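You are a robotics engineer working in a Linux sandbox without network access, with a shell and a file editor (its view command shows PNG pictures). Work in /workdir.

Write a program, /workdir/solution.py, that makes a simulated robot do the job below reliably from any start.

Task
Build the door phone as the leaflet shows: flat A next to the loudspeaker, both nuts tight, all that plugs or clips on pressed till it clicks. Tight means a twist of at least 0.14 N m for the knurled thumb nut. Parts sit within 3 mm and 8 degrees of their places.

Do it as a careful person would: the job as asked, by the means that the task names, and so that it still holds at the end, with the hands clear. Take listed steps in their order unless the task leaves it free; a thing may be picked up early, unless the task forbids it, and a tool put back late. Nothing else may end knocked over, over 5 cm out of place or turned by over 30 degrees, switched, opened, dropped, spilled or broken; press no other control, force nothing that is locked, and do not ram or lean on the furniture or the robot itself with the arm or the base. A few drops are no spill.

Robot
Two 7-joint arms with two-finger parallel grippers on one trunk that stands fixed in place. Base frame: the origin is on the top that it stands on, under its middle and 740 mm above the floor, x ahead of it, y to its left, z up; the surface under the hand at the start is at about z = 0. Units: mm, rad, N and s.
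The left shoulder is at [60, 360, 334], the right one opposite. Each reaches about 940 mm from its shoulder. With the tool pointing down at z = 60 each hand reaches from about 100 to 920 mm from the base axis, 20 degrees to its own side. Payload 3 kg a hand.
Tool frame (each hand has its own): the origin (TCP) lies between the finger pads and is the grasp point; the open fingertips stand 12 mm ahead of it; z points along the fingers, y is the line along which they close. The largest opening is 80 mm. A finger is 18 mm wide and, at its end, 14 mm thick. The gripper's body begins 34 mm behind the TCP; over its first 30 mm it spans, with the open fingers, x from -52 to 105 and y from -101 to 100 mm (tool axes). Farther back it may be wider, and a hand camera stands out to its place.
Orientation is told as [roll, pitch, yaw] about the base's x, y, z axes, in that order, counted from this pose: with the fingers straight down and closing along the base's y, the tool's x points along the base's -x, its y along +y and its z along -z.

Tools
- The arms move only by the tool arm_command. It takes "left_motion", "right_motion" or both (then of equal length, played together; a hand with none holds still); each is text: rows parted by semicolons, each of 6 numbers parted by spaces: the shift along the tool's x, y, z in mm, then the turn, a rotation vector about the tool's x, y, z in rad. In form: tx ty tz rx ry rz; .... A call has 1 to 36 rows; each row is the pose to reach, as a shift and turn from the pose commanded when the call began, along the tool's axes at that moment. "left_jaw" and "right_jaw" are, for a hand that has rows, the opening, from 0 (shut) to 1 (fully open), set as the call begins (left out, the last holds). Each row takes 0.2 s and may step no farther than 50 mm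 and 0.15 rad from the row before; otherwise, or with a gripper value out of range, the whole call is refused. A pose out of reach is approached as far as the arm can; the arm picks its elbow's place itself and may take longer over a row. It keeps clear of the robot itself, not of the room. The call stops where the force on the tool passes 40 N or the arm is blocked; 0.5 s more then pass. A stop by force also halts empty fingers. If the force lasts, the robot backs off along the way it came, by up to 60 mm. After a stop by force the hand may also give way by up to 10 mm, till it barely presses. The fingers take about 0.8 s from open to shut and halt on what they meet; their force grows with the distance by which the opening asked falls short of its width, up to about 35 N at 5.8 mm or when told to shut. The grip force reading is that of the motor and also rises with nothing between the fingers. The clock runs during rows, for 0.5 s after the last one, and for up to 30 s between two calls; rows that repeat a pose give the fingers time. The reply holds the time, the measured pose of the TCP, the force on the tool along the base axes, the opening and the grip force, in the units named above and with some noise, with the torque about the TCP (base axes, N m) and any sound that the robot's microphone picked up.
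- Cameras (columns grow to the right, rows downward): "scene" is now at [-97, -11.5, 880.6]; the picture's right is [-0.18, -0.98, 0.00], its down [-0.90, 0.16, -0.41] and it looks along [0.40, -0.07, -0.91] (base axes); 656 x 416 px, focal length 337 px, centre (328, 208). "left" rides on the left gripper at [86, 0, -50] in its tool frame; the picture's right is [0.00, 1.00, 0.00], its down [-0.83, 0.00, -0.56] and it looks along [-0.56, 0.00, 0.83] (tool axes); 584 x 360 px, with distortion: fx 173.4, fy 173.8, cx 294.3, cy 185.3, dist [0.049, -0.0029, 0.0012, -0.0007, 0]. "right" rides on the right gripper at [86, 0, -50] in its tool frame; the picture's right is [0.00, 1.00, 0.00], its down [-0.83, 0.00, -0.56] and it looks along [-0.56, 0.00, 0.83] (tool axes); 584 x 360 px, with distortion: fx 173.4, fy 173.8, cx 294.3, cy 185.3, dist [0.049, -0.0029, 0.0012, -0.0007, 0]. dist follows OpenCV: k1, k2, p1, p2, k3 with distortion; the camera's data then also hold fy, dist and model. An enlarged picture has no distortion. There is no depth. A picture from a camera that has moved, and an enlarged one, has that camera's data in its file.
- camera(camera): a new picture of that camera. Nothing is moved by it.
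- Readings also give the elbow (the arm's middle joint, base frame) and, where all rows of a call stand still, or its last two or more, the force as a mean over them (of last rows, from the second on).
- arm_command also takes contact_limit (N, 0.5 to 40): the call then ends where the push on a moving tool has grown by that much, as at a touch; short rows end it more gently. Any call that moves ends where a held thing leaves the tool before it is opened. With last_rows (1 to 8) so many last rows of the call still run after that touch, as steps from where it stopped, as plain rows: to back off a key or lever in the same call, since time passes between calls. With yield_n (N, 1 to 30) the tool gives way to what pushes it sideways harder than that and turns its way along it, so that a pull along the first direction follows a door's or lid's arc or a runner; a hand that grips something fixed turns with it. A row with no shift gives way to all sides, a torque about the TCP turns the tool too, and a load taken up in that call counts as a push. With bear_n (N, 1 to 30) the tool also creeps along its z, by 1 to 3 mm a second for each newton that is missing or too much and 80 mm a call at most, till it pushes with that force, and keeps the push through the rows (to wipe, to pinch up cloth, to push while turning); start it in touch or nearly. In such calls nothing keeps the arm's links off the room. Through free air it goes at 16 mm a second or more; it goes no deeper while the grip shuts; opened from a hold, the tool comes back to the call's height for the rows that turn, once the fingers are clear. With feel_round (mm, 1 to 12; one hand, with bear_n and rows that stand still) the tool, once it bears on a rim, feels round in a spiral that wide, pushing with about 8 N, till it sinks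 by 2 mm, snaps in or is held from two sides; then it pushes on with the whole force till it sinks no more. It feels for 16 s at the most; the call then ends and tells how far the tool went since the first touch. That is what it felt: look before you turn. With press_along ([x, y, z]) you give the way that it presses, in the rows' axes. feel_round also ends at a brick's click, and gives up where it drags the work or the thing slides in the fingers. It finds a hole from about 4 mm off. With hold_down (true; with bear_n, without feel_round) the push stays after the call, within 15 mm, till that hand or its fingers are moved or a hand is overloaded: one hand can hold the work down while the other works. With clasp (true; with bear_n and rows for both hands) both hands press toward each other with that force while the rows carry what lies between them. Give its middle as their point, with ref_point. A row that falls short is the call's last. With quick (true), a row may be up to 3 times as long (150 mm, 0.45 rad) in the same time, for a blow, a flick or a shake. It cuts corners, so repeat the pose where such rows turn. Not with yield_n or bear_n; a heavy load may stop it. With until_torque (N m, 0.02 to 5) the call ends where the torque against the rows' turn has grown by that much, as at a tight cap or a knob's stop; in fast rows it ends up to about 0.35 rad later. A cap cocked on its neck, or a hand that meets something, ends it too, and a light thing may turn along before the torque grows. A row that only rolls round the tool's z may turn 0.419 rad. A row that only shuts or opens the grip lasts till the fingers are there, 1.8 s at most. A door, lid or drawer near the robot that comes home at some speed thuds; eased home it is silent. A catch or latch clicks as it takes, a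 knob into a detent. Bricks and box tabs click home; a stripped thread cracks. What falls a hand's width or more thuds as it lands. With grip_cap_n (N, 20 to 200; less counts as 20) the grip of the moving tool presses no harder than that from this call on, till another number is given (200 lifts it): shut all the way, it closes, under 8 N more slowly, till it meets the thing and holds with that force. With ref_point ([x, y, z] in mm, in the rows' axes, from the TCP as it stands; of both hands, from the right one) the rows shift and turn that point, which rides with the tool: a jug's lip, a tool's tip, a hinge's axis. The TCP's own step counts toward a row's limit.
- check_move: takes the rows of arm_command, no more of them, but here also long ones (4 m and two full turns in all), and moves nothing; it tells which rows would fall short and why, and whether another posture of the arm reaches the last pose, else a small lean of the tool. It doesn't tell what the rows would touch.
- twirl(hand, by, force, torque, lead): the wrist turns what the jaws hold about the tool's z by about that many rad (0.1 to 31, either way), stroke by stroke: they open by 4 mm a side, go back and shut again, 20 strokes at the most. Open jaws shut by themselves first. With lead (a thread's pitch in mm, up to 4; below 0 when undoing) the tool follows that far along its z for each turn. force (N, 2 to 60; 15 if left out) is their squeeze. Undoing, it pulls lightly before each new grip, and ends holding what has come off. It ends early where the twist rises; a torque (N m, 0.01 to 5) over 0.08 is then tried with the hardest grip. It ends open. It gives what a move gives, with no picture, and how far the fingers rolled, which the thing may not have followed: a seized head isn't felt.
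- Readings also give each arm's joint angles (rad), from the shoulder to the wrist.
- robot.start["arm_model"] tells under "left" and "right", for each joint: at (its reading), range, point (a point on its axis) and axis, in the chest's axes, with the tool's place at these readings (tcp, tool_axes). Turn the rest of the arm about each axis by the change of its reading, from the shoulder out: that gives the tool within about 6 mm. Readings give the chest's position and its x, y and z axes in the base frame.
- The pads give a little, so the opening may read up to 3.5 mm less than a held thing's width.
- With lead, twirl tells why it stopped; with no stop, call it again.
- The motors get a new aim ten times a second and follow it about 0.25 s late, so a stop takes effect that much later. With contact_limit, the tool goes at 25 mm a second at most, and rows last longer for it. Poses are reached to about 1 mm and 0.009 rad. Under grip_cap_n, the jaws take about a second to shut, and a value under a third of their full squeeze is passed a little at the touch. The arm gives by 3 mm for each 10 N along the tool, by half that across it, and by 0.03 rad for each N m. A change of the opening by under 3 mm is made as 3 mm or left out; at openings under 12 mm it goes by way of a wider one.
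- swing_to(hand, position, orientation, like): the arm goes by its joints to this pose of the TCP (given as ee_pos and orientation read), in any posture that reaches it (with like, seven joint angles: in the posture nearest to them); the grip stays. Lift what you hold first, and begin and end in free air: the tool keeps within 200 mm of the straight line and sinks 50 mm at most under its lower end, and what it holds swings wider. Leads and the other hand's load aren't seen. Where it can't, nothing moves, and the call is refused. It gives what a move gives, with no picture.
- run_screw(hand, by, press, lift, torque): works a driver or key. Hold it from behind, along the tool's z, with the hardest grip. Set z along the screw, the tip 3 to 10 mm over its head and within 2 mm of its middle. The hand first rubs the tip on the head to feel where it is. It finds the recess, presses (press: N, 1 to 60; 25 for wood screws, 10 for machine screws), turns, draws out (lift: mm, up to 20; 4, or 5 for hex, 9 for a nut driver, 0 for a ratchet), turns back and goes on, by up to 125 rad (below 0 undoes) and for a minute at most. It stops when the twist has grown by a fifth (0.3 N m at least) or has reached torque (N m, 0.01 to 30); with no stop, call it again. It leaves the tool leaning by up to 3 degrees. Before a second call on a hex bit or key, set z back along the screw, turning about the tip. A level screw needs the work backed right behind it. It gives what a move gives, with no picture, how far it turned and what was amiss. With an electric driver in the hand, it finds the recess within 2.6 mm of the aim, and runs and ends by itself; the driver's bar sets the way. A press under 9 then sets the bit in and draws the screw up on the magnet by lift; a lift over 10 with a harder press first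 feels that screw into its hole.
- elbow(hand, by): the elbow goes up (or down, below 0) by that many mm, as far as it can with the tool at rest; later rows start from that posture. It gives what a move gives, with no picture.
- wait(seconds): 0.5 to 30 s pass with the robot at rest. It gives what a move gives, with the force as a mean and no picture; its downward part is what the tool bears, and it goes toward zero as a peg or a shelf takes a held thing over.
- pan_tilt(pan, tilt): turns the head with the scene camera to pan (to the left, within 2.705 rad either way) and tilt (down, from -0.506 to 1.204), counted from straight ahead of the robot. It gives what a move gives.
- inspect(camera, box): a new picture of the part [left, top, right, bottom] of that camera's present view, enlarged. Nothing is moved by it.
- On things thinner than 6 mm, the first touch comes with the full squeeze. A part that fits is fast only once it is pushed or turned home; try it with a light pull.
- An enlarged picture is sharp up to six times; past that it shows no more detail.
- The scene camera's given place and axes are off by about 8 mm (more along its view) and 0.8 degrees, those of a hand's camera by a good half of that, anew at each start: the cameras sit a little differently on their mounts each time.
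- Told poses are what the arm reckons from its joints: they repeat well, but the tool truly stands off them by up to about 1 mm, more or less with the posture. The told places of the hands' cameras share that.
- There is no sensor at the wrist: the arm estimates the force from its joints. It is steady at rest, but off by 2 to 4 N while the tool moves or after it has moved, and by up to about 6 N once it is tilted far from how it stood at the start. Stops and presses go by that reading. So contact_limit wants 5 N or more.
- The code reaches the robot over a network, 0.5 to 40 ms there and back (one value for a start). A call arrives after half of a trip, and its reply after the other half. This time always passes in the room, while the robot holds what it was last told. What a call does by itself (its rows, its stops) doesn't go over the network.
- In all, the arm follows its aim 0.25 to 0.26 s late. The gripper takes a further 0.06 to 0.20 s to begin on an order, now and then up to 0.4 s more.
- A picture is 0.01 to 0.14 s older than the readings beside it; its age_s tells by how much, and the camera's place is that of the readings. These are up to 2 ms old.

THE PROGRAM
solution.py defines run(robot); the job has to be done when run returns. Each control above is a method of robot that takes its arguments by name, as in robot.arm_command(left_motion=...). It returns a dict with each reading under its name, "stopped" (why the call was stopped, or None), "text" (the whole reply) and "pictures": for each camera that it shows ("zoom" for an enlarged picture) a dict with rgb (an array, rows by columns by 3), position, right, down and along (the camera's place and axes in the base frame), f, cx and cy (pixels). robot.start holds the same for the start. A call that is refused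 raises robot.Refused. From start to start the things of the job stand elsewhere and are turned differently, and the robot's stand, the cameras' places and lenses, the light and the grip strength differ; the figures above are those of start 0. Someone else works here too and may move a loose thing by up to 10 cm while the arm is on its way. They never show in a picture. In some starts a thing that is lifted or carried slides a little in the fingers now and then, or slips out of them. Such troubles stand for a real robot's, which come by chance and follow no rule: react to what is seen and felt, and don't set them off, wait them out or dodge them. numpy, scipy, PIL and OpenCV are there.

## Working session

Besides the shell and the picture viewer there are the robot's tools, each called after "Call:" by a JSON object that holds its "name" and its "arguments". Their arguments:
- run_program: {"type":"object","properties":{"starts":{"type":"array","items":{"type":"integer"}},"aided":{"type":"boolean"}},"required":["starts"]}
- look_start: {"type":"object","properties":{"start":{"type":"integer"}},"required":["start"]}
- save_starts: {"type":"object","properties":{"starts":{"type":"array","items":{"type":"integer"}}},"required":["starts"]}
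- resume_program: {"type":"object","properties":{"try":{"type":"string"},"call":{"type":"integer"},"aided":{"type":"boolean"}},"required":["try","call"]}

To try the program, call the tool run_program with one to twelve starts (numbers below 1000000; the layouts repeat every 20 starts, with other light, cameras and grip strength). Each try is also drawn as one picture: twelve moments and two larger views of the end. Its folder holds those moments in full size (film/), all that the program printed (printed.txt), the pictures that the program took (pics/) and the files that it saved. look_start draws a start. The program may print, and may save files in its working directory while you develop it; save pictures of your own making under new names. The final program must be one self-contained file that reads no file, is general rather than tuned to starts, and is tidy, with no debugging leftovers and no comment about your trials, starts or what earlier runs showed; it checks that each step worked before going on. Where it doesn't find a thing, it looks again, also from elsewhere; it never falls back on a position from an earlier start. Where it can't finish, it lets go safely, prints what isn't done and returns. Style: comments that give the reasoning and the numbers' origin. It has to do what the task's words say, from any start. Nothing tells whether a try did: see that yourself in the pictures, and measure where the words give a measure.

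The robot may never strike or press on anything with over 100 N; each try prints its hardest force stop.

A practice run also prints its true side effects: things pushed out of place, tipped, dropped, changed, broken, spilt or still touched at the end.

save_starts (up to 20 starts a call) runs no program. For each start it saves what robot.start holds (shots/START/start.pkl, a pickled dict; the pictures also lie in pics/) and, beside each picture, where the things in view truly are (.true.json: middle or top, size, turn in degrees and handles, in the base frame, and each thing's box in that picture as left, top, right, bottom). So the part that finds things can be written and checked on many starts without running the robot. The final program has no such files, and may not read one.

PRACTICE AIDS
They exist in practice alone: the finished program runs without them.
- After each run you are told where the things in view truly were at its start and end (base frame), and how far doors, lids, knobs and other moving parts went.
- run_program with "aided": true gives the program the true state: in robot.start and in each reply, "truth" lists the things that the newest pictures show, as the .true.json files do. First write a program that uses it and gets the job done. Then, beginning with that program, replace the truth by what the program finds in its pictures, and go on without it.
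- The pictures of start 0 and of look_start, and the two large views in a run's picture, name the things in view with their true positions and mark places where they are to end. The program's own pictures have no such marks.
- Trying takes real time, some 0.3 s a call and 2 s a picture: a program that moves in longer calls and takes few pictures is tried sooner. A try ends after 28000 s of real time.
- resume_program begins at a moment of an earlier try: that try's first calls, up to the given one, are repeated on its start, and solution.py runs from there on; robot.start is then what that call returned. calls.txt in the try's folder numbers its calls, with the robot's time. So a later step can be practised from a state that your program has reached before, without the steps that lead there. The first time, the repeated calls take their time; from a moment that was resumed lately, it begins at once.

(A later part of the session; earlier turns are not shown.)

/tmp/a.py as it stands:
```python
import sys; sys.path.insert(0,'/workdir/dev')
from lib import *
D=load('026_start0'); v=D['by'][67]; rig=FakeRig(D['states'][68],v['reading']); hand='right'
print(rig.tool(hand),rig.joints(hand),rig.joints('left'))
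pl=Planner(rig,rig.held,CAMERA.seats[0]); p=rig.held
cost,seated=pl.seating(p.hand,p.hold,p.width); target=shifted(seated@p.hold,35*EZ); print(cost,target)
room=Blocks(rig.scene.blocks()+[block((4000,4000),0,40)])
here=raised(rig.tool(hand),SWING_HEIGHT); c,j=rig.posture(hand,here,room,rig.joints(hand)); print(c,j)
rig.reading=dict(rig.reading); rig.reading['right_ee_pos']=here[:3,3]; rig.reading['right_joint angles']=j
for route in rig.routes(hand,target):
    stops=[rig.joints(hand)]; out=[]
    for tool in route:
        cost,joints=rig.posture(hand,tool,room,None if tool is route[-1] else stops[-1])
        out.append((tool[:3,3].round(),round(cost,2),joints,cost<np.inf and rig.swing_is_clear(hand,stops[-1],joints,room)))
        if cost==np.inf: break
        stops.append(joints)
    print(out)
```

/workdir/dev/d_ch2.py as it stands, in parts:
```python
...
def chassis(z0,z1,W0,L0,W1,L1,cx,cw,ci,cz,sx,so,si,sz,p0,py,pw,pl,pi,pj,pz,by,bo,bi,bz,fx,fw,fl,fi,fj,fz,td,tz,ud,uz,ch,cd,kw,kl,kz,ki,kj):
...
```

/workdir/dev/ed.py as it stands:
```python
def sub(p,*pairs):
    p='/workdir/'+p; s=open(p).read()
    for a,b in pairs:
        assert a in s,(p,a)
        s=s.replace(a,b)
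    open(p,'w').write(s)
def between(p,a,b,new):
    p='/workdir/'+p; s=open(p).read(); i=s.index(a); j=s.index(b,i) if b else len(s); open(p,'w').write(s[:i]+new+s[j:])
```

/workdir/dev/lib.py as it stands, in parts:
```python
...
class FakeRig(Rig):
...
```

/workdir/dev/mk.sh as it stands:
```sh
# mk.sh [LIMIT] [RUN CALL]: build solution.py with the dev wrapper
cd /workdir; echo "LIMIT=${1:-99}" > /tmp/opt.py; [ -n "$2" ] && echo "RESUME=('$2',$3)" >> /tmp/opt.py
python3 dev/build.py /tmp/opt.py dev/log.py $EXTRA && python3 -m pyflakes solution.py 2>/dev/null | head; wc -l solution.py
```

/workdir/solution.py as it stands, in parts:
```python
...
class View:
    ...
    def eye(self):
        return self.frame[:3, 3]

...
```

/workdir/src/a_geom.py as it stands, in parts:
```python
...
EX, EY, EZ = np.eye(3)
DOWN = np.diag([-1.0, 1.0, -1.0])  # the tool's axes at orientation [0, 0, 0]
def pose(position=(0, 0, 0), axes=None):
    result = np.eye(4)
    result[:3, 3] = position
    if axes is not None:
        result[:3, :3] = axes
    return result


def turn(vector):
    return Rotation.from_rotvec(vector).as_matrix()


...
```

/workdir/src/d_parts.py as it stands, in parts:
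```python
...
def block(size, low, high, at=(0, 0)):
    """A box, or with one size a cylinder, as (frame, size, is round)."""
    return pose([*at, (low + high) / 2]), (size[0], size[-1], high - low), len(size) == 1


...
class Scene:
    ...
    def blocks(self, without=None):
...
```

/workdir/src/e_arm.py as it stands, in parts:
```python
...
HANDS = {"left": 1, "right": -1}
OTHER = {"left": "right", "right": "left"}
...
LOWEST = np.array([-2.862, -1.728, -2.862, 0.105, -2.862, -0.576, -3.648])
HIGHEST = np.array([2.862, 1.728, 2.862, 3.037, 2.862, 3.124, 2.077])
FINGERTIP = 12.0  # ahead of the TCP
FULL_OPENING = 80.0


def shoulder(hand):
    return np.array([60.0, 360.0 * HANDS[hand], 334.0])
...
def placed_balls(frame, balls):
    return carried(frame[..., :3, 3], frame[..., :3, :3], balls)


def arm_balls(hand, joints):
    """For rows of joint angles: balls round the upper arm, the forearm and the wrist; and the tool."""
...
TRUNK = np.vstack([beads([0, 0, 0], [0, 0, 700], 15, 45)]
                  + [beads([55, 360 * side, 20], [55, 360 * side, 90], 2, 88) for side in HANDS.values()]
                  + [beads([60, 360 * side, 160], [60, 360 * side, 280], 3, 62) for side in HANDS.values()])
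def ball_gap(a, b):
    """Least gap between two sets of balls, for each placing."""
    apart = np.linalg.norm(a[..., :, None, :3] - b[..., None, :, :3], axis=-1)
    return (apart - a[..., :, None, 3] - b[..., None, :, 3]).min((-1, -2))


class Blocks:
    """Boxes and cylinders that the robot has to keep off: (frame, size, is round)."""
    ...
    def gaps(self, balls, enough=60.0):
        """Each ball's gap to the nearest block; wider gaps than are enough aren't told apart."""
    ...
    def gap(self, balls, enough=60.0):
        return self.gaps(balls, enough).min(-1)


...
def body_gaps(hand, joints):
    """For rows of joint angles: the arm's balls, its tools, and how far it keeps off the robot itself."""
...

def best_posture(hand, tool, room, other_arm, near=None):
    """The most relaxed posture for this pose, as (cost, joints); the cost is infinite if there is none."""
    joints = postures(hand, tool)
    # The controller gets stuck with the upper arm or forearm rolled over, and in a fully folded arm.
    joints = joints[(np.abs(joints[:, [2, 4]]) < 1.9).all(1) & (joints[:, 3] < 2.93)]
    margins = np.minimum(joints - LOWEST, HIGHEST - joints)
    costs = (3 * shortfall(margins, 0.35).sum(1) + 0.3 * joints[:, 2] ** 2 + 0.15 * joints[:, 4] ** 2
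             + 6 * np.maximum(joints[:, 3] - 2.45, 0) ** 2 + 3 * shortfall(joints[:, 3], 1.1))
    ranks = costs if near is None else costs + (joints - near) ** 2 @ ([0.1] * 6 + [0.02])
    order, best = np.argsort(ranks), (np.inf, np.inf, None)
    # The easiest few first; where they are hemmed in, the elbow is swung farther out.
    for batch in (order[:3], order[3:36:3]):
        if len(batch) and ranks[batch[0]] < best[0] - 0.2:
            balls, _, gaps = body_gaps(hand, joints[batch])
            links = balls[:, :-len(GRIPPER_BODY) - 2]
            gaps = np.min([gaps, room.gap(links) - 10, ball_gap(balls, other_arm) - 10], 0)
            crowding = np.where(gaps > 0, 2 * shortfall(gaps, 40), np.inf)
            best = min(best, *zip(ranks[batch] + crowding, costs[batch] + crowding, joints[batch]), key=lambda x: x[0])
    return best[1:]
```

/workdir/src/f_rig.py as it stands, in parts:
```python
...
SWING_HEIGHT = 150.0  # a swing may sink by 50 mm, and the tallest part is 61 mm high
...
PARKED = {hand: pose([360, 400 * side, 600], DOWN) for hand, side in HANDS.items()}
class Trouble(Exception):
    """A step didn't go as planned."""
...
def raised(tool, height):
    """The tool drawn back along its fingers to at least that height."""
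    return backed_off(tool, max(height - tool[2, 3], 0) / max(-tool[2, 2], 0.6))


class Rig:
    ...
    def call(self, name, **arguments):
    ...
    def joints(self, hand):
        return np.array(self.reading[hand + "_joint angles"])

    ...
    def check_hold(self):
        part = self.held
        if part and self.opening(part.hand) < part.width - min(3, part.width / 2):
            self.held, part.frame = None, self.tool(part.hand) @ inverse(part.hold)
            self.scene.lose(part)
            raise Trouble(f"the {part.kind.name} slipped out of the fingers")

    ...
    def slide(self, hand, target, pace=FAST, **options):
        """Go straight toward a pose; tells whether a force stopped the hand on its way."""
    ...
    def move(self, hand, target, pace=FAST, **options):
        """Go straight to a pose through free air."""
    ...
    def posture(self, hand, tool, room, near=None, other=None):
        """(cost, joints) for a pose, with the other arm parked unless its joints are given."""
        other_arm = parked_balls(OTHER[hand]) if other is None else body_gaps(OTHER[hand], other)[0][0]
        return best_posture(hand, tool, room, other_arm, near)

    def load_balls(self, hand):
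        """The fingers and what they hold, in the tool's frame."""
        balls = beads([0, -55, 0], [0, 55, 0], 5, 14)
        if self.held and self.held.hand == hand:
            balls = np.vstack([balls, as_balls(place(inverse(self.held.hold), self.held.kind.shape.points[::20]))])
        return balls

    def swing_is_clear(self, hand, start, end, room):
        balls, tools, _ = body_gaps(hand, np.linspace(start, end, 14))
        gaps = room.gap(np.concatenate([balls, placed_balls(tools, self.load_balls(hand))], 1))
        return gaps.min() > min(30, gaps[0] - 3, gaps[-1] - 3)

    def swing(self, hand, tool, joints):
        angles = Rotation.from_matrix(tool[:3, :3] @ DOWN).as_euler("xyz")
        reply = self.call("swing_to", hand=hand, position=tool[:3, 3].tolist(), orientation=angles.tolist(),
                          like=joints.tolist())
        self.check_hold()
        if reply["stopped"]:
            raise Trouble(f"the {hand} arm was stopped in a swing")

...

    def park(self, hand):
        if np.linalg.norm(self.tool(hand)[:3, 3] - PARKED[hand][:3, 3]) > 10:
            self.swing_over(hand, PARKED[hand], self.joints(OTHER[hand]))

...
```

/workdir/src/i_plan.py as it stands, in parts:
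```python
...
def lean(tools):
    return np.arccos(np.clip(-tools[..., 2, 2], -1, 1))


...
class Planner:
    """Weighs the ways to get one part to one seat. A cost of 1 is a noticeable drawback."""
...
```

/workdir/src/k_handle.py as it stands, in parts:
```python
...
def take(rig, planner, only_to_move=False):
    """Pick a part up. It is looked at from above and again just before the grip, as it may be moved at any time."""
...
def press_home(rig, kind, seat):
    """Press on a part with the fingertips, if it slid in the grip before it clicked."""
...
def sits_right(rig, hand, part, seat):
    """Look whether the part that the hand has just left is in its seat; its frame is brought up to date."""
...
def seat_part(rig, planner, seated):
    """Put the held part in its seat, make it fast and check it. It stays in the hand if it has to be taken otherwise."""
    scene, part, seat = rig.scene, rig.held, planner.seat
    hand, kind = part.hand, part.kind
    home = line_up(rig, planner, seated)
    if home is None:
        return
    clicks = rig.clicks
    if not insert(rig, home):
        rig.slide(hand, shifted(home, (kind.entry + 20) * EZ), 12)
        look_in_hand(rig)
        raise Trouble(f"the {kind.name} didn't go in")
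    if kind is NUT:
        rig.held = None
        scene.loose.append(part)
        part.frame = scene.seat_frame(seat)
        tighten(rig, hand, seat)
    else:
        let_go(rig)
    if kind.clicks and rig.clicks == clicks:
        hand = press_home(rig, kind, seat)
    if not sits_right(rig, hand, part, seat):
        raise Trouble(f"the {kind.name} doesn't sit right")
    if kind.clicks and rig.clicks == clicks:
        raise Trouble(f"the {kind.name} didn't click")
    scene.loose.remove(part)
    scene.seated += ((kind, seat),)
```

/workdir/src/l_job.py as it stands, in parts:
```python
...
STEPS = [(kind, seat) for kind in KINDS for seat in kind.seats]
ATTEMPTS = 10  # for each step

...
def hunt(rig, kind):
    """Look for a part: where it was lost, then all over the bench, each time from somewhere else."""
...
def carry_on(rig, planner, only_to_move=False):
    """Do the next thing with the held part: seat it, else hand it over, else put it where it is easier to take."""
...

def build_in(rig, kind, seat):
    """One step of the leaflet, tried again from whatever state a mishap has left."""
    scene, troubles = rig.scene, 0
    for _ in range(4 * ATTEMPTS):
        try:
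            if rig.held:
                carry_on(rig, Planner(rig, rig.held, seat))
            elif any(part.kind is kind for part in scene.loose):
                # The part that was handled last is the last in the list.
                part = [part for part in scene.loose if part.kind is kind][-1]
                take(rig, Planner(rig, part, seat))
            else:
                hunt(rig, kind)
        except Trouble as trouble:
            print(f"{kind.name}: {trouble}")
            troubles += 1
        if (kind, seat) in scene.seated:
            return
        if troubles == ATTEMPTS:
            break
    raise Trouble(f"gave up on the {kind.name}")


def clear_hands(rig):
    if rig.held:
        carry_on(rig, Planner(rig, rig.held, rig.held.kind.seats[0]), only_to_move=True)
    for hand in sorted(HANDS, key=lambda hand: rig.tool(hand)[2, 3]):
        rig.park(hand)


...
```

```bash
cd /workdir/dev && cat >> /tmp/a.py <<'E'
print()
a=rig.joints(hand); b=rig.posture(hand,raised(target,150),room)[1]
for b in (b,np.array([ 0.44, -0.19,  0.59,  2.53,  0.15,  0.77, -0.66]),np.array([ 0.13, -0.47,  0.23,  2.36,  0.11,  1.25,  0.3 ])):
    balls,tools,sg=body_gaps(hand,np.linspace(a,b,9))
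    g=room.gaps(np.concatenate([balls, placed_balls(tools, rig.load_balls(hand))], 1))
    for t,gg,s in zip(tools,g,sg): print(t[:3,3].round(),np.degrees(lean(t)).round(),gg.min().round(),gg.argmin(),s.round())
E
OPENBLAS_NUM_THREADS=1 python3 /tmp/a.py | tail -28; sed -n 55,60p ../runs/026_start0/calls.txt; sed -n 72,78p ../runs/026_start0/calls.txt
```

```text
[164.  96. 150.] 0.0 60.0 0 33.0
[103.  37.  59.] 17.0 -5.0 71 -36.0
[ 90. -27.   1.] 30.0 -37.0 67 -59.0
[113. -73. -26.] 38.0 -52.0 72 -34.0
[154. -91. -27.] 40.0 -62.0 70 3.0
[200. -80.  -5.] 36.0 -51.0 72 23.0
[240. -50.  36.] 27.0 -32.0 70 41.0
[270. -13.  91.] 15.0 28.0 81 58.0
[291.  19. 150.] 0.0 60.0 0 74.0
[164.  96. 150.] 0.0 60.0 0 33.0
[145.  60. 113.] 11.0 51.0 78 6.0
[144.  27.  89.] 19.0 27.0 78 -3.0
[155.   3.  79.] 25.0 16.0 77 22.0
[176. -11.  81.] 27.0 9.0 72 29.0
[204. -13.  97.] 26.0 20.0 72 42.0
[234.  -6. 127.] 20.0 51.0 72 53.0
[265.   7. 172.] 11.0 60.0 0 64.0
[292.  22. 234.] 0.0 60.0 0 71.0
[164.  96. 150.] 0.0 60.0 0 33.0
[193.  39.  99.] 15.0 37.0 78 41.0
[238. -18.  77.] 28.0 12.0 72 83.0
[288. -69.  84.] 36.0 2.0 72 119.0
[ 337. -111.  115.] 39.0 26.0 72 163.0
[ 379. -143.  165.] 37.0 60.0 0 204.0
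[ 412. -167.  231.] 29.0 60.0 0 225.0
[ 433. -184.  309.] 17.0 60.0 0 245.0
[ 439. -201.  398.] 0.0 60.0 0 251.0
55 61.9 s inspect
56 97.4 s swing_to
57 98.7 s swing_to
58 99.4 s arm_command
59 99.4 s inspect
60 101.2 s arm_command
72 118.5 s arm_command
73 121.7 s arm_command
74 123.0 s arm_command
75 124.3 s arm_command
76 125.4 s arm_command
77 128.1 s swing_to
```

```bash
cd /workdir/dev && python3 - <<'E'
from ed import *
between('src/f_rig.py','    def swing_is_clear(','    def swing(','')
between('src/f_rig.py','    def swing(','    def park(','''    def swing(self, hand, joints):
        tool = arm_balls(hand, joints)[3][0]
        angles = Rotation.from_matrix(tool[:3, :3] @ DOWN).as_euler("xyz")
        reply = self.call("swing_to", hand=hand, position=tool[:3, 3].tolist(), orientation=angles.tolist(),
                          like=joints.tolist())
        self.check_hold()
        if reply["stopped"]:
            raise Trouble(f"the {hand} arm was stopped in a swing")

    def travel(self, hand, target, other=None):
        """Up, over by a swing of the joints, and down to a pose in free air."""
        if other is None:
            self.park(OTHER[hand])
        self.swing_over(hand, target, other)

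    def swing_over(self, hand, target, other):
        # Parts that weren't seen yet may stand anywhere on the table.
        room, above = Blocks(self.scene.blocks() + [block((4000, 4000), 0, 40)]), raised(target, SWING_HEIGHT)
        if self.tool(hand)[2, 3] < SWING_HEIGHT - 5:
            self.slide(hand, raised(self.tool(hand), SWING_HEIGHT))
        load, other_arm = self.load_balls(hand), body_gaps(OTHER[hand], self.joints(OTHER[hand]))[0][0]
        ends = [self.posture(hand, above, room, near, other)[1] for near in (None, self.joints(hand))]
        refused = []

        def is_clear(start, end):
            balls, tools, own = body_gaps(hand, np.linspace(start, end, 14))
            balls = np.concatenate([balls, placed_balls(tools, load)], 1)
            gaps = np.min([room.gap(balls), own + 25, ball_gap(balls, other_arm) + 10], 0)
            return (gaps.min() > min(30, gaps[0] - 3, gaps[-1] - 3)
                    and not any(np.abs(np.r_[start, end] - pair).max() < 0.1 for pair in refused))

        for _ in range(6):
            routes = (route_between(hand, self.joints(hand), end, is_clear, depth)
                      for depth in range(3) for end in ends if end is not None)
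            route = next(filter(None, routes), None)
            if route is None:
                break
            try:
                for joints in route:
                    self.swing(hand, joints)
            except Trouble as trouble:
                if not isinstance(trouble.__cause__, self.robot.Refused):
                    raise
                refused.append(np.r_[self.joints(hand), joints])
                continue
            if above[2, 3] > target[2, 3] + 1:
                self.move(hand, target)
            return
        raise Trouble(f"the {hand} arm finds no way to {target[:3, 3].round()}")

''')
open('/workdir/src/e_arm.py','a').write('''

def route_between(hand, start, end, is_clear, depth):
    """Postures to swing to in turn, or None. A swing that isn't clear is split at a point above its straight line."""
    if is_clear(start, end):
        return [end]
    for detour in ([0, 0, 20], [40, 0, 100], [120, 0, 60], [120, 0, 220], [240, 0, 150])[:5 * (depth > 0)]:
        via, goal = (start + end) / 2, arm_balls(hand, [start, end])[3][:, :3, 3].mean(0) + detour
        for _ in range(5):
            tips = arm_balls(hand, via + 0.001 * np.eye(8, 7))[3][:, :3, 3]
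            via = via + np.linalg.pinv((tips[:7] - tips[7]).T / 0.001) @ (goal - tips[7])
        if is_regular(via) and body_gaps(hand, via)[2][0] > 5 and ((via > LOWEST + 0.05) & (via < HIGHEST - 0.05)).all():
            first = route_between(hand, start, via, is_clear, depth - 1)
            second = first and route_between(hand, via, end, is_clear, depth - 1)
            if second:
                return first + second
    return None
''')
sub('src/e_arm.py',
('''def best_posture(''','''def is_regular(joints):
    """The controller gets stuck with the upper arm or forearm rolled over, and in a fully folded arm."""
    return (np.abs(joints[..., [2, 4]]) < 1.9).all(-1) & (joints[..., 3] < 2.93)


def best_posture('''),
('''    # The controller gets stuck with the upper arm or forearm rolled over, and in a fully folded arm.
    joints = joints[(np.abs(joints[:, [2, 4]]) < 1.9).all(1) & (joints[:, 3] < 2.93)]
''','''    joints = joints[is_regular(joints)]
'''))
E
cat > t_route.py <<'E'
from lib import *
D=load('026_start0'); v=D['by'][67]; rig=FakeRig(D['states'][68],v['reading']); rig.held=None
room=Blocks(rig.scene.blocks()+[block((4000,4000),0,40)]); rs=np.random.RandomState(0)
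class R: Refused=KeyError
rig.robot=R
def setq(h,q):
    t=arm_balls(h,q)[3][0]; rig.reading=dict(rig.reading,**{h+'_ee_pos':t[:3,3],h+'_joint angles':q,h+'_orientation':Rotation.from_matrix(t[:3,:3]@DOWN).as_euler('xyz')})
n=[0]
def sw(h,q): n[0]+=1; setq(h,q)
rig.swing=sw; rig.move=lambda *a,**k:None
def rnd(h):
    while True:
        t=pose([rs.uniform(130,500),rs.uniform(-550,550),150],turn(rs.randn(3)*[.35,.35,0])@turn(EZ*rs.uniform(-3.2,3.2))@DOWN)
        c,q=rig.posture(h,t,room)
        if c<4: return t,q
cnt={}; t0=time.time()
for h in HANDS:
    setq(OTHER[h],best_posture(OTHER[h],PARKED[OTHER[h]],room,TRUNK[:1])[1])
    for k in range(150):
        (a,qa),(b,qb)=rnd(h),rnd(h)
        if k%5==0: b=PARKED[h]
        setq(h,qa); n[0]=0
        try: rig.swing_over(h,b,None)
        except Trouble: n[0]=-1; print(h,a[:3,3],qa,b[:3,3],qb)
        cnt[n[0]]=cnt.get(n[0],0)+1
print(cnt,time.time()-t0)
E
OPENBLAS_NUM_THREADS=1 python3 t_route.py
```

```text
right [ 439.62 -298.67  150.  ] [ 1.36  0.45 -1.27  2.36  0.53  1.29  1.75] [335.82 238.72 150.  ] [ 1.33  0.48 -0.2   2.14 -0.09  0.03 -2.68]
right [ 489.59 -235.6   150.  ] [-1.45  1.05  1.09  2.66 -1.32 -0.04 -0.75] [ 360. -400.  600.] [-0.65 -0.06  0.57  2.62  0.25  0.91 -2.76]
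right [ 491.25 -409.76  150.  ] [ 0.08  0.16 -0.12  2.35 -0.21  1.02 -2.2 ] [383.75   2.52 150.  ] [ 0.75  0.17  0.1   2.35 -0.1   0.75 -2.68]
right [431.41   8.17 150.  ] [ 0.79  0.32 -0.03  2.1   0.12  0.99 -2.76] [ 455.92 -353.14  150.  ] [-0.18  0.17  0.15  2.34  0.1   1.18 -2.28]
{1: 224, 2: 57, 3: 13, 4: 2, -1: 4} 13.845256805419922
```

```bash
cd /workdir/dev && python3 - <<'E'
from ed import *
sub('src/e_arm.py',
('''    for detour in ([0, 0, 20], [40, 0, 100], [120, 0, 60], [120, 0, 220], [240, 0, 150])[:5 * (depth > 0)]:
''','''    for detour in DETOURS if depth else ():
'''),
('''FULL_OPENING = 80.0
''','''FULL_OPENING = 80.0
# Ways round: over the parts, ahead and away from the trunk, or back and away from the leaflet.
DETOURS = ([0, 0, 20], [0, 0, 100], [120, 0, 60], [-90, 0, 60], [120, 0, 220], [-120, 0, 180], [240, 0, 150])
'''))
E
OPENBLAS_NUM_THREADS=1 python3 t_route.py
```

```text
{1: 224, 2: 68, 4: 1, 3: 7} 11.40839672088623
```

```bash
cd /workdir/dev && python3 - <<'E'
from ed import *
sub('src/k_handle.py',
('''    if kind.clicks and rig.clicks == clicks:
        hand = press_home(rig, kind, seat)
    if not sits_right(rig, hand, part, seat):
        raise Trouble(f"the {kind.name} doesn't sit right")
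    if kind.clicks and rig.clicks == clicks:
        raise Trouble(f"the {kind.name} didn't click")
''','''    for _ in range(2):
        if kind.clicks and rig.clicks == clicks:
            hand = press_home(rig, kind, seat)
    # A click is proof enough, and pulling a latched part out again would lift the light chassis.
    if not sits_right(rig, hand, part, seat) and rig.clicks == clicks:
        raise Trouble(f"the {kind.name} doesn't sit right")
    if kind.clicks and rig.clicks == clicks:
        raise Trouble(f"the {kind.name} didn't click")
'''))
between('src/l_job.py','def build_in(','def clear_hands','''def build_in(rig, kind, seat):
    """One step of the leaflet, tried again from whatever state a mishap has left."""
    scene, troubles, moves = rig.scene, 0, 0
    for _ in range(4 * ATTEMPTS):
        try:
            if rig.held:
                # A hold that leads nowhere is given up, and the part is taken anew.
                moves += 1
                carry_on(rig, Planner(rig, rig.held, seat), only_to_move=moves > 4)
            elif any(part.kind is kind for part in scene.loose):
                # The part that was handled last is the last in the list.
                moves, part = 0, [part for part in scene.loose if part.kind is kind][-1]
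                take(rig, Planner(rig, part, seat))
            else:
                hunt(rig, kind)
        except Trouble as trouble:
            print(f"{kind.name}: {trouble}")
            troubles += 1
        if (kind, seat) in scene.seated:
            return
        if troubles == ATTEMPTS:
            break
    raise Trouble(f"gave up on the {kind.name}")


''')
sub('src/l_job.py',('ATTEMPTS = 10 ','ATTEMPTS = 4 '))
E
cd .. && bash dev/mk.sh 99
```

```text
2462 solution.py
```

Call:
{"name": "run_program", "arguments": {"starts": [0,7], "aided": true}}

```text
start 0: the program ran to its end; ended at 361 s after 270 calls; force stops 0; side effects: none; picture: runs/027_start0/film.png
truly, at the start (base frame, mm): round loudspeaker middle [256.0, 124.0, 17.0], turned 19.0 degrees; red name plate middle [303.0, -411.0, 22.0], turned -109.0 degrees; teal name plate middle [369.0, -93.0, 22.0], turned -175.0 degrees; door phone cover middle [425.0, -70.0, 24.0], turned -90.0 degrees; camera module middle [164.0, 95.0, 15.0], turned 136.0 degrees; fob reader middle [159.0, 175.0, 10.0], turned 102.0 degrees; steel bell push middle [352.0, -262.0, 16.0], turned 127.0 degrees; steel bell push middle [391.0, -353.0, 16.0], turned -91.0 degrees; knurled thumb nut middle [366.0, -192.0, 17.0], turned 179.0 degrees; knurled thumb nut middle [380.0, -313.0, 17.0], turned -34.0 degrees; lens bezel middle [304.0, -495.0, 6.0], turned 120.0 degrees; rain hood middle [383.0, 243.0, 35.0], turned -55.0 degrees; door phone leaflet middle [583.0, -70.0, 133.0], turned -90.0 degrees; green job board middle [340.0, -70.0, 9.0], turned -90.0 degrees; door phone chassis middle [290.0, -70.0, 30.0], turned -90.0 degrees
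truly, at the end (base frame, mm): round loudspeaker middle [291.0, -22.0, 27.0], turned -116.0 degrees; red name plate middle [300.0, -62.0, 33.0], turned -90.0 degrees; yellow name plate middle [243.0, -424.0, 22.0], turned -115.0 degrees; teal name plate middle [369.0, -93.0, 22.0], turned -175.0 degrees; door phone cover middle [425.0, -70.0, 24.0], turned -90.0 degrees; camera module middle [291.0, 19.0, 35.0], turned -90.0 degrees; fob reader middle [290.0, -162.0, 30.0], turned -90.0 degrees; steel bell push middle [351.0, -262.0, 16.0], turned -157.0 degrees; steel bell push middle [171.0, -490.0, 7.0], turned 1.0 degrees; steel bell push middle [390.0, -354.0, 16.0], turned -164.0 degrees; knurled thumb nut middle [366.0, -192.0, 17.0], turned 179.0 degrees; knurled thumb nut middle [380.0, -313.0, 17.0], turned -34.0 degrees; lens bezel middle [304.0, -495.0, 6.0], turned 120.0 degrees; rain hood middle [383.0, 243.0, 35.0], turned -55.0 degrees
0.79  0.06  1.03  0.05  0.57 -0.8 ]
 257  346 REFUSED swing_to was refused: it found no way there; nothing moved {'hand': 'left', 'position': array([ 258.16, -393.6 ,  150.  ]), 'orientation': array([-0.  , -0.26, -2.02]), 'like': array([ 1.19,  0.84,  0.13,  1.34,  0.11,  0.78, -0.83])} from [ 1.04  0.63  0.14  1.24  0.05  0.76 -0.8 ]
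name plate B: the left arm finds no way to [ 255. -399.  126.]
 257  346 == take name plate B (391s)
 258  346 REFUSED swing_to was refused: it found no way there; nothing moved {'hand': 'left', 'position': array([ 258.16, -393.6 ,  150.  ]), 'orientation': array([-0.  , -0.26, -2.02]), 'like': array([ 1.19,  0.84,  0.13,  1.34,  0.11,  0.78, -0.83])} from [ 1.04  0.63  0.14  1.24  0.05  0.76 -0.8 ]
 260  349 REFUSED swing_to was refused: it found no way there; nothing moved {'hand': 'left', 'position': array([ 258.16, -393.6 ,  150.  ]), 'orientation': array([-0.  , -0.26, -2.02]), 'like': array([ 1.19,  0.84,  0.13,  1.34,  0.11,  0.78, -0.83])} from [ 1.04  0.75  0.06  1.18  0.09  0.69 -0.82]
 262  350 REFUSED swing_to was refused: it found no way there; nothing moved {'hand': 'left', 'position': array([ 258.16, -393.6 ,  150.  ]), 'orientation': array([-0.  , -0.26, -2.02]), 'like': array([ 1.19,  0.84,  0.13,  1.34,  0.11,  0.78, -0.83])} from [ 1.1   0.74  0.12  1.29  0.08  0.77 -0.81]
 264  352 REFUSED swing_to was refused: it found no way there; nothing moved {'hand': 'left', 'position': array([ 258.16, -393.6 ,  150.  ]), 'orientation': array([-0.  , -0.26, -2.02]), 'like': array([ 1.19,  0.84,  0.13,  1.34,  0.11,  0.78, -0.83])} from [ 1.    0.88 -0.    0.98  0.1   0.5  -0.83]
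 266  354 REFUSED swing_to was refused: it found no way there; nothing moved {'hand': 'left', 'position': array([ 258.16, -393.6 ,  150.  ]), 'orientation': array([-0.  , -0.26, -2.02]), 'like': array([ 1.19,  0.84,  0.13,  1.34,  0.11,  0.78, -0.83])} from [ 1.12  0.63  0.14  1.33  0.08  0.82 -0.81]
 269  358 REFUSED swing_to was refused: it found no way there; nothing moved {'hand': 'left', 'position': array([ 258.16, -393.6 ,  150.  ]), 'orientation': array([-0.  , -0.26, -2.02]), 'like': array([ 1.19,  0.84,  0.13,  1.34,  0.11,  0.78, -0.83])} from [ 1.05  0.65  0.05  1.12  0.1   0.67 -0.82]
name plate B: the left arm finds no way to [ 255. -399.  126.]
Stopped: gave up on the name plate B.
Not built in: name plate B, name plate C, bell push, bell push, bell push, cover, thumb nut, thumb nut, lens bezel, rain hood.
 270  361 end (404s)

start 7: the program ran to its end; ended at 508 s after 387 calls; force stops 0; side effects: none; picture: runs/027_start7/film.png
truly, at the start (base frame, mm): round loudspeaker middle [320.0, 270.0, 17.0], turned -90.0 degrees; red name plate middle [374.0, -309.0, 7.0], turned 55.0 degrees; yellow name plate middle [331.0, -301.0, 13.0], turned -82.0 degrees; teal name plate middle [305.0, -110.0, 23.0], turned -90.0 degrees; door phone cover middle [475.0, 80.0, 24.0], turned -90.0 degrees; camera module middle [212.0, 284.0, 15.0], turned -128.0 degrees; fob reader middle [216.0, 111.0, 10.0], turned 49.0 degrees; steel bell push middle [478.0, -85.0, 15.0], turned 103.0 degrees; steel bell push middle [319.0, -194.0, 15.0], turned -35.0 degrees; steel bell push middle [439.0, -180.0, 15.0], turned -145.0 degrees; knurled thumb nut middle [440.0, -93.0, 17.0], turned 28.0 degrees; knurled thumb nut middle [405.0,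 -160.0, 17.0], turned -166.0 degrees; lens bezel middle [438.0, -323.0, 6.0], turned 121.0 degrees; rain hood middle [468.0, 312.0, 35.0], turned -23.0 degrees; door phone leaflet middle [633.0, 80.0, 133.0], turned -90.0 degrees; green job board middle [390.0, 80.0, 9.0], turned -90.0 degrees
truly, at the end (base frame, mm): round loudspeaker middle [341.0, 129.0, 27.0], turned -180.0 degrees; red name plate middle [350.0, 88.0, 33.0], turned -90.0 degrees; yellow name plate middle [349.0, 56.0, 33.0], turned -90.0 degrees; teal name plate middle [349.0, 24.0, 33.0], turned -90.0 degrees; door phone cover middle [475.0, 80.0, 24.0], turned -90.0 degrees; camera module middle [341.0, 171.0, 35.0], turned -90.0 degrees; fob reader middle [340.0, -12.0, 30.0], turned -90.0 degrees; steel bell push middle [478.0, -85.0, 15.0], turned 103.0 degrees; steel bell push middle [319.0, -194.0, 16.0], turned -35.0 degrees; steel bell push middle [439.0, -180.0, 16.0], turned -145.0 degrees; knurled thumb nut middle [440.0, -93.0, 17.0], turned 28.0 degrees; knurled thumb nut middle [405.0, -160.0, 17.0], turned -166.0 degrees; lens bezel middle [438.0, -323.0, 6.0], turned 121.0 degrees; rain hood middle [468.0, 312.0, 35.0], turned -23.0 degrees
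26, -0.27,  1.48, -0.75])} from [ 1.33  0.48  0.05  1.24 -0.33  1.66 -0.72]
 376  498 REFUSED swing_to was refused: it found no way there; nothing moved {'hand': 'left', 'position': array([ 390.85, -262.41,  489.88]), 'orientation': array([ 0.36,  0.19, -1.88]), 'like': array([ 1.26,  0.46, -0.1 ,  1.08, -0.35,  1.51, -0.73])} from [ 1.33  0.48  0.05  1.24 -0.33  1.66 -0.72]
bell push: the left arm finds no way to [ 298. -240.  108.]
 376  498 == take bell push (592s)
 377  498 REFUSED swing_to was refused: it found no way there; nothing moved {'hand': 'left', 'position': array([ 287.99, -262.63,  150.  ]), 'orientation': array([-0.09,  0.52, -2.16]), 'like': array([ 1.36,  0.83, -0.07,  1.26, -0.27,  1.48, -0.75])} from [ 1.33  0.48  0.05  1.24 -0.33  1.66 -0.72]
 379  501 REFUSED swing_to was refused: it found no way there; nothing moved {'hand': 'left', 'position': array([ 287.99, -262.63,  150.  ]), 'orientation': array([-0.09,  0.52, -2.16]), 'like': array([ 1.36,  0.83, -0.07,  1.26, -0.27,  1.48, -0.75])} from [ 1.33  0.61  0.01  1.27 -0.3   1.61 -0.73]
 381  502 REFUSED swing_to was refused: it found no way there; nothing moved {'hand': 'left', 'position': array([ 287.99, -262.63,  150.  ]), 'orientation': array([-0.09,  0.52, -2.16]), 'like': array([ 1.36,  0.83, -0.07,  1.26, -0.27,  1.48, -0.75])} from [ 1.22  0.71 -0.06  1.16 -0.36  1.48 -0.72]
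 383  502 REFUSED swing_to was refused: it found no way there; nothing moved {'hand': 'left', 'position': array([ 287.99, -262.63,  150.  ]), 'orientation': array([-0.09,  0.52, -2.16]), 'like': array([ 1.36,  0.83, -0.07,  1.26, -0.27,  1.48, -0.75])} from [ 1.16  0.76 -0.09  1.11 -0.39  1.38 -0.72]
 384  502 REFUSED swing_to was refused: it found no way there; nothing moved {'hand': 'left', 'position': array([ 495.47, -262.5 ,  432.55]), 'orientation': array([ 0.46,  0.21, -1.78]), 'like': array([ 1.18,  0.62, -0.17,  1.02, -0.38,  1.35, -0.73])} from [ 1.16  0.76 -0.09  1.11 -0.39  1.38 -0.72]
 386  504 REFUSED swing_to was refused: it found no way there; nothing moved {'hand': 'left', 'position': array([ 287.99, -262.63,  150.  ]), 'orientation': array([-0.09,  0.52, -2.16]), 'like': array([ 1.36,  0.83, -0.07,  1.26, -0.27,  1.48, -0.75])} from [ 1.03  0.84 -0.17  0.9  -0.48  1.1  -0.72]
bell push: the left arm finds no way to [ 298. -240.  108.]
Stopped: gave up on the bell push.
Not built in: bell push, bell push, bell push, cover, thumb nut, thumb nut, lens bezel, rain hood.
 387  508 end (602s)
```

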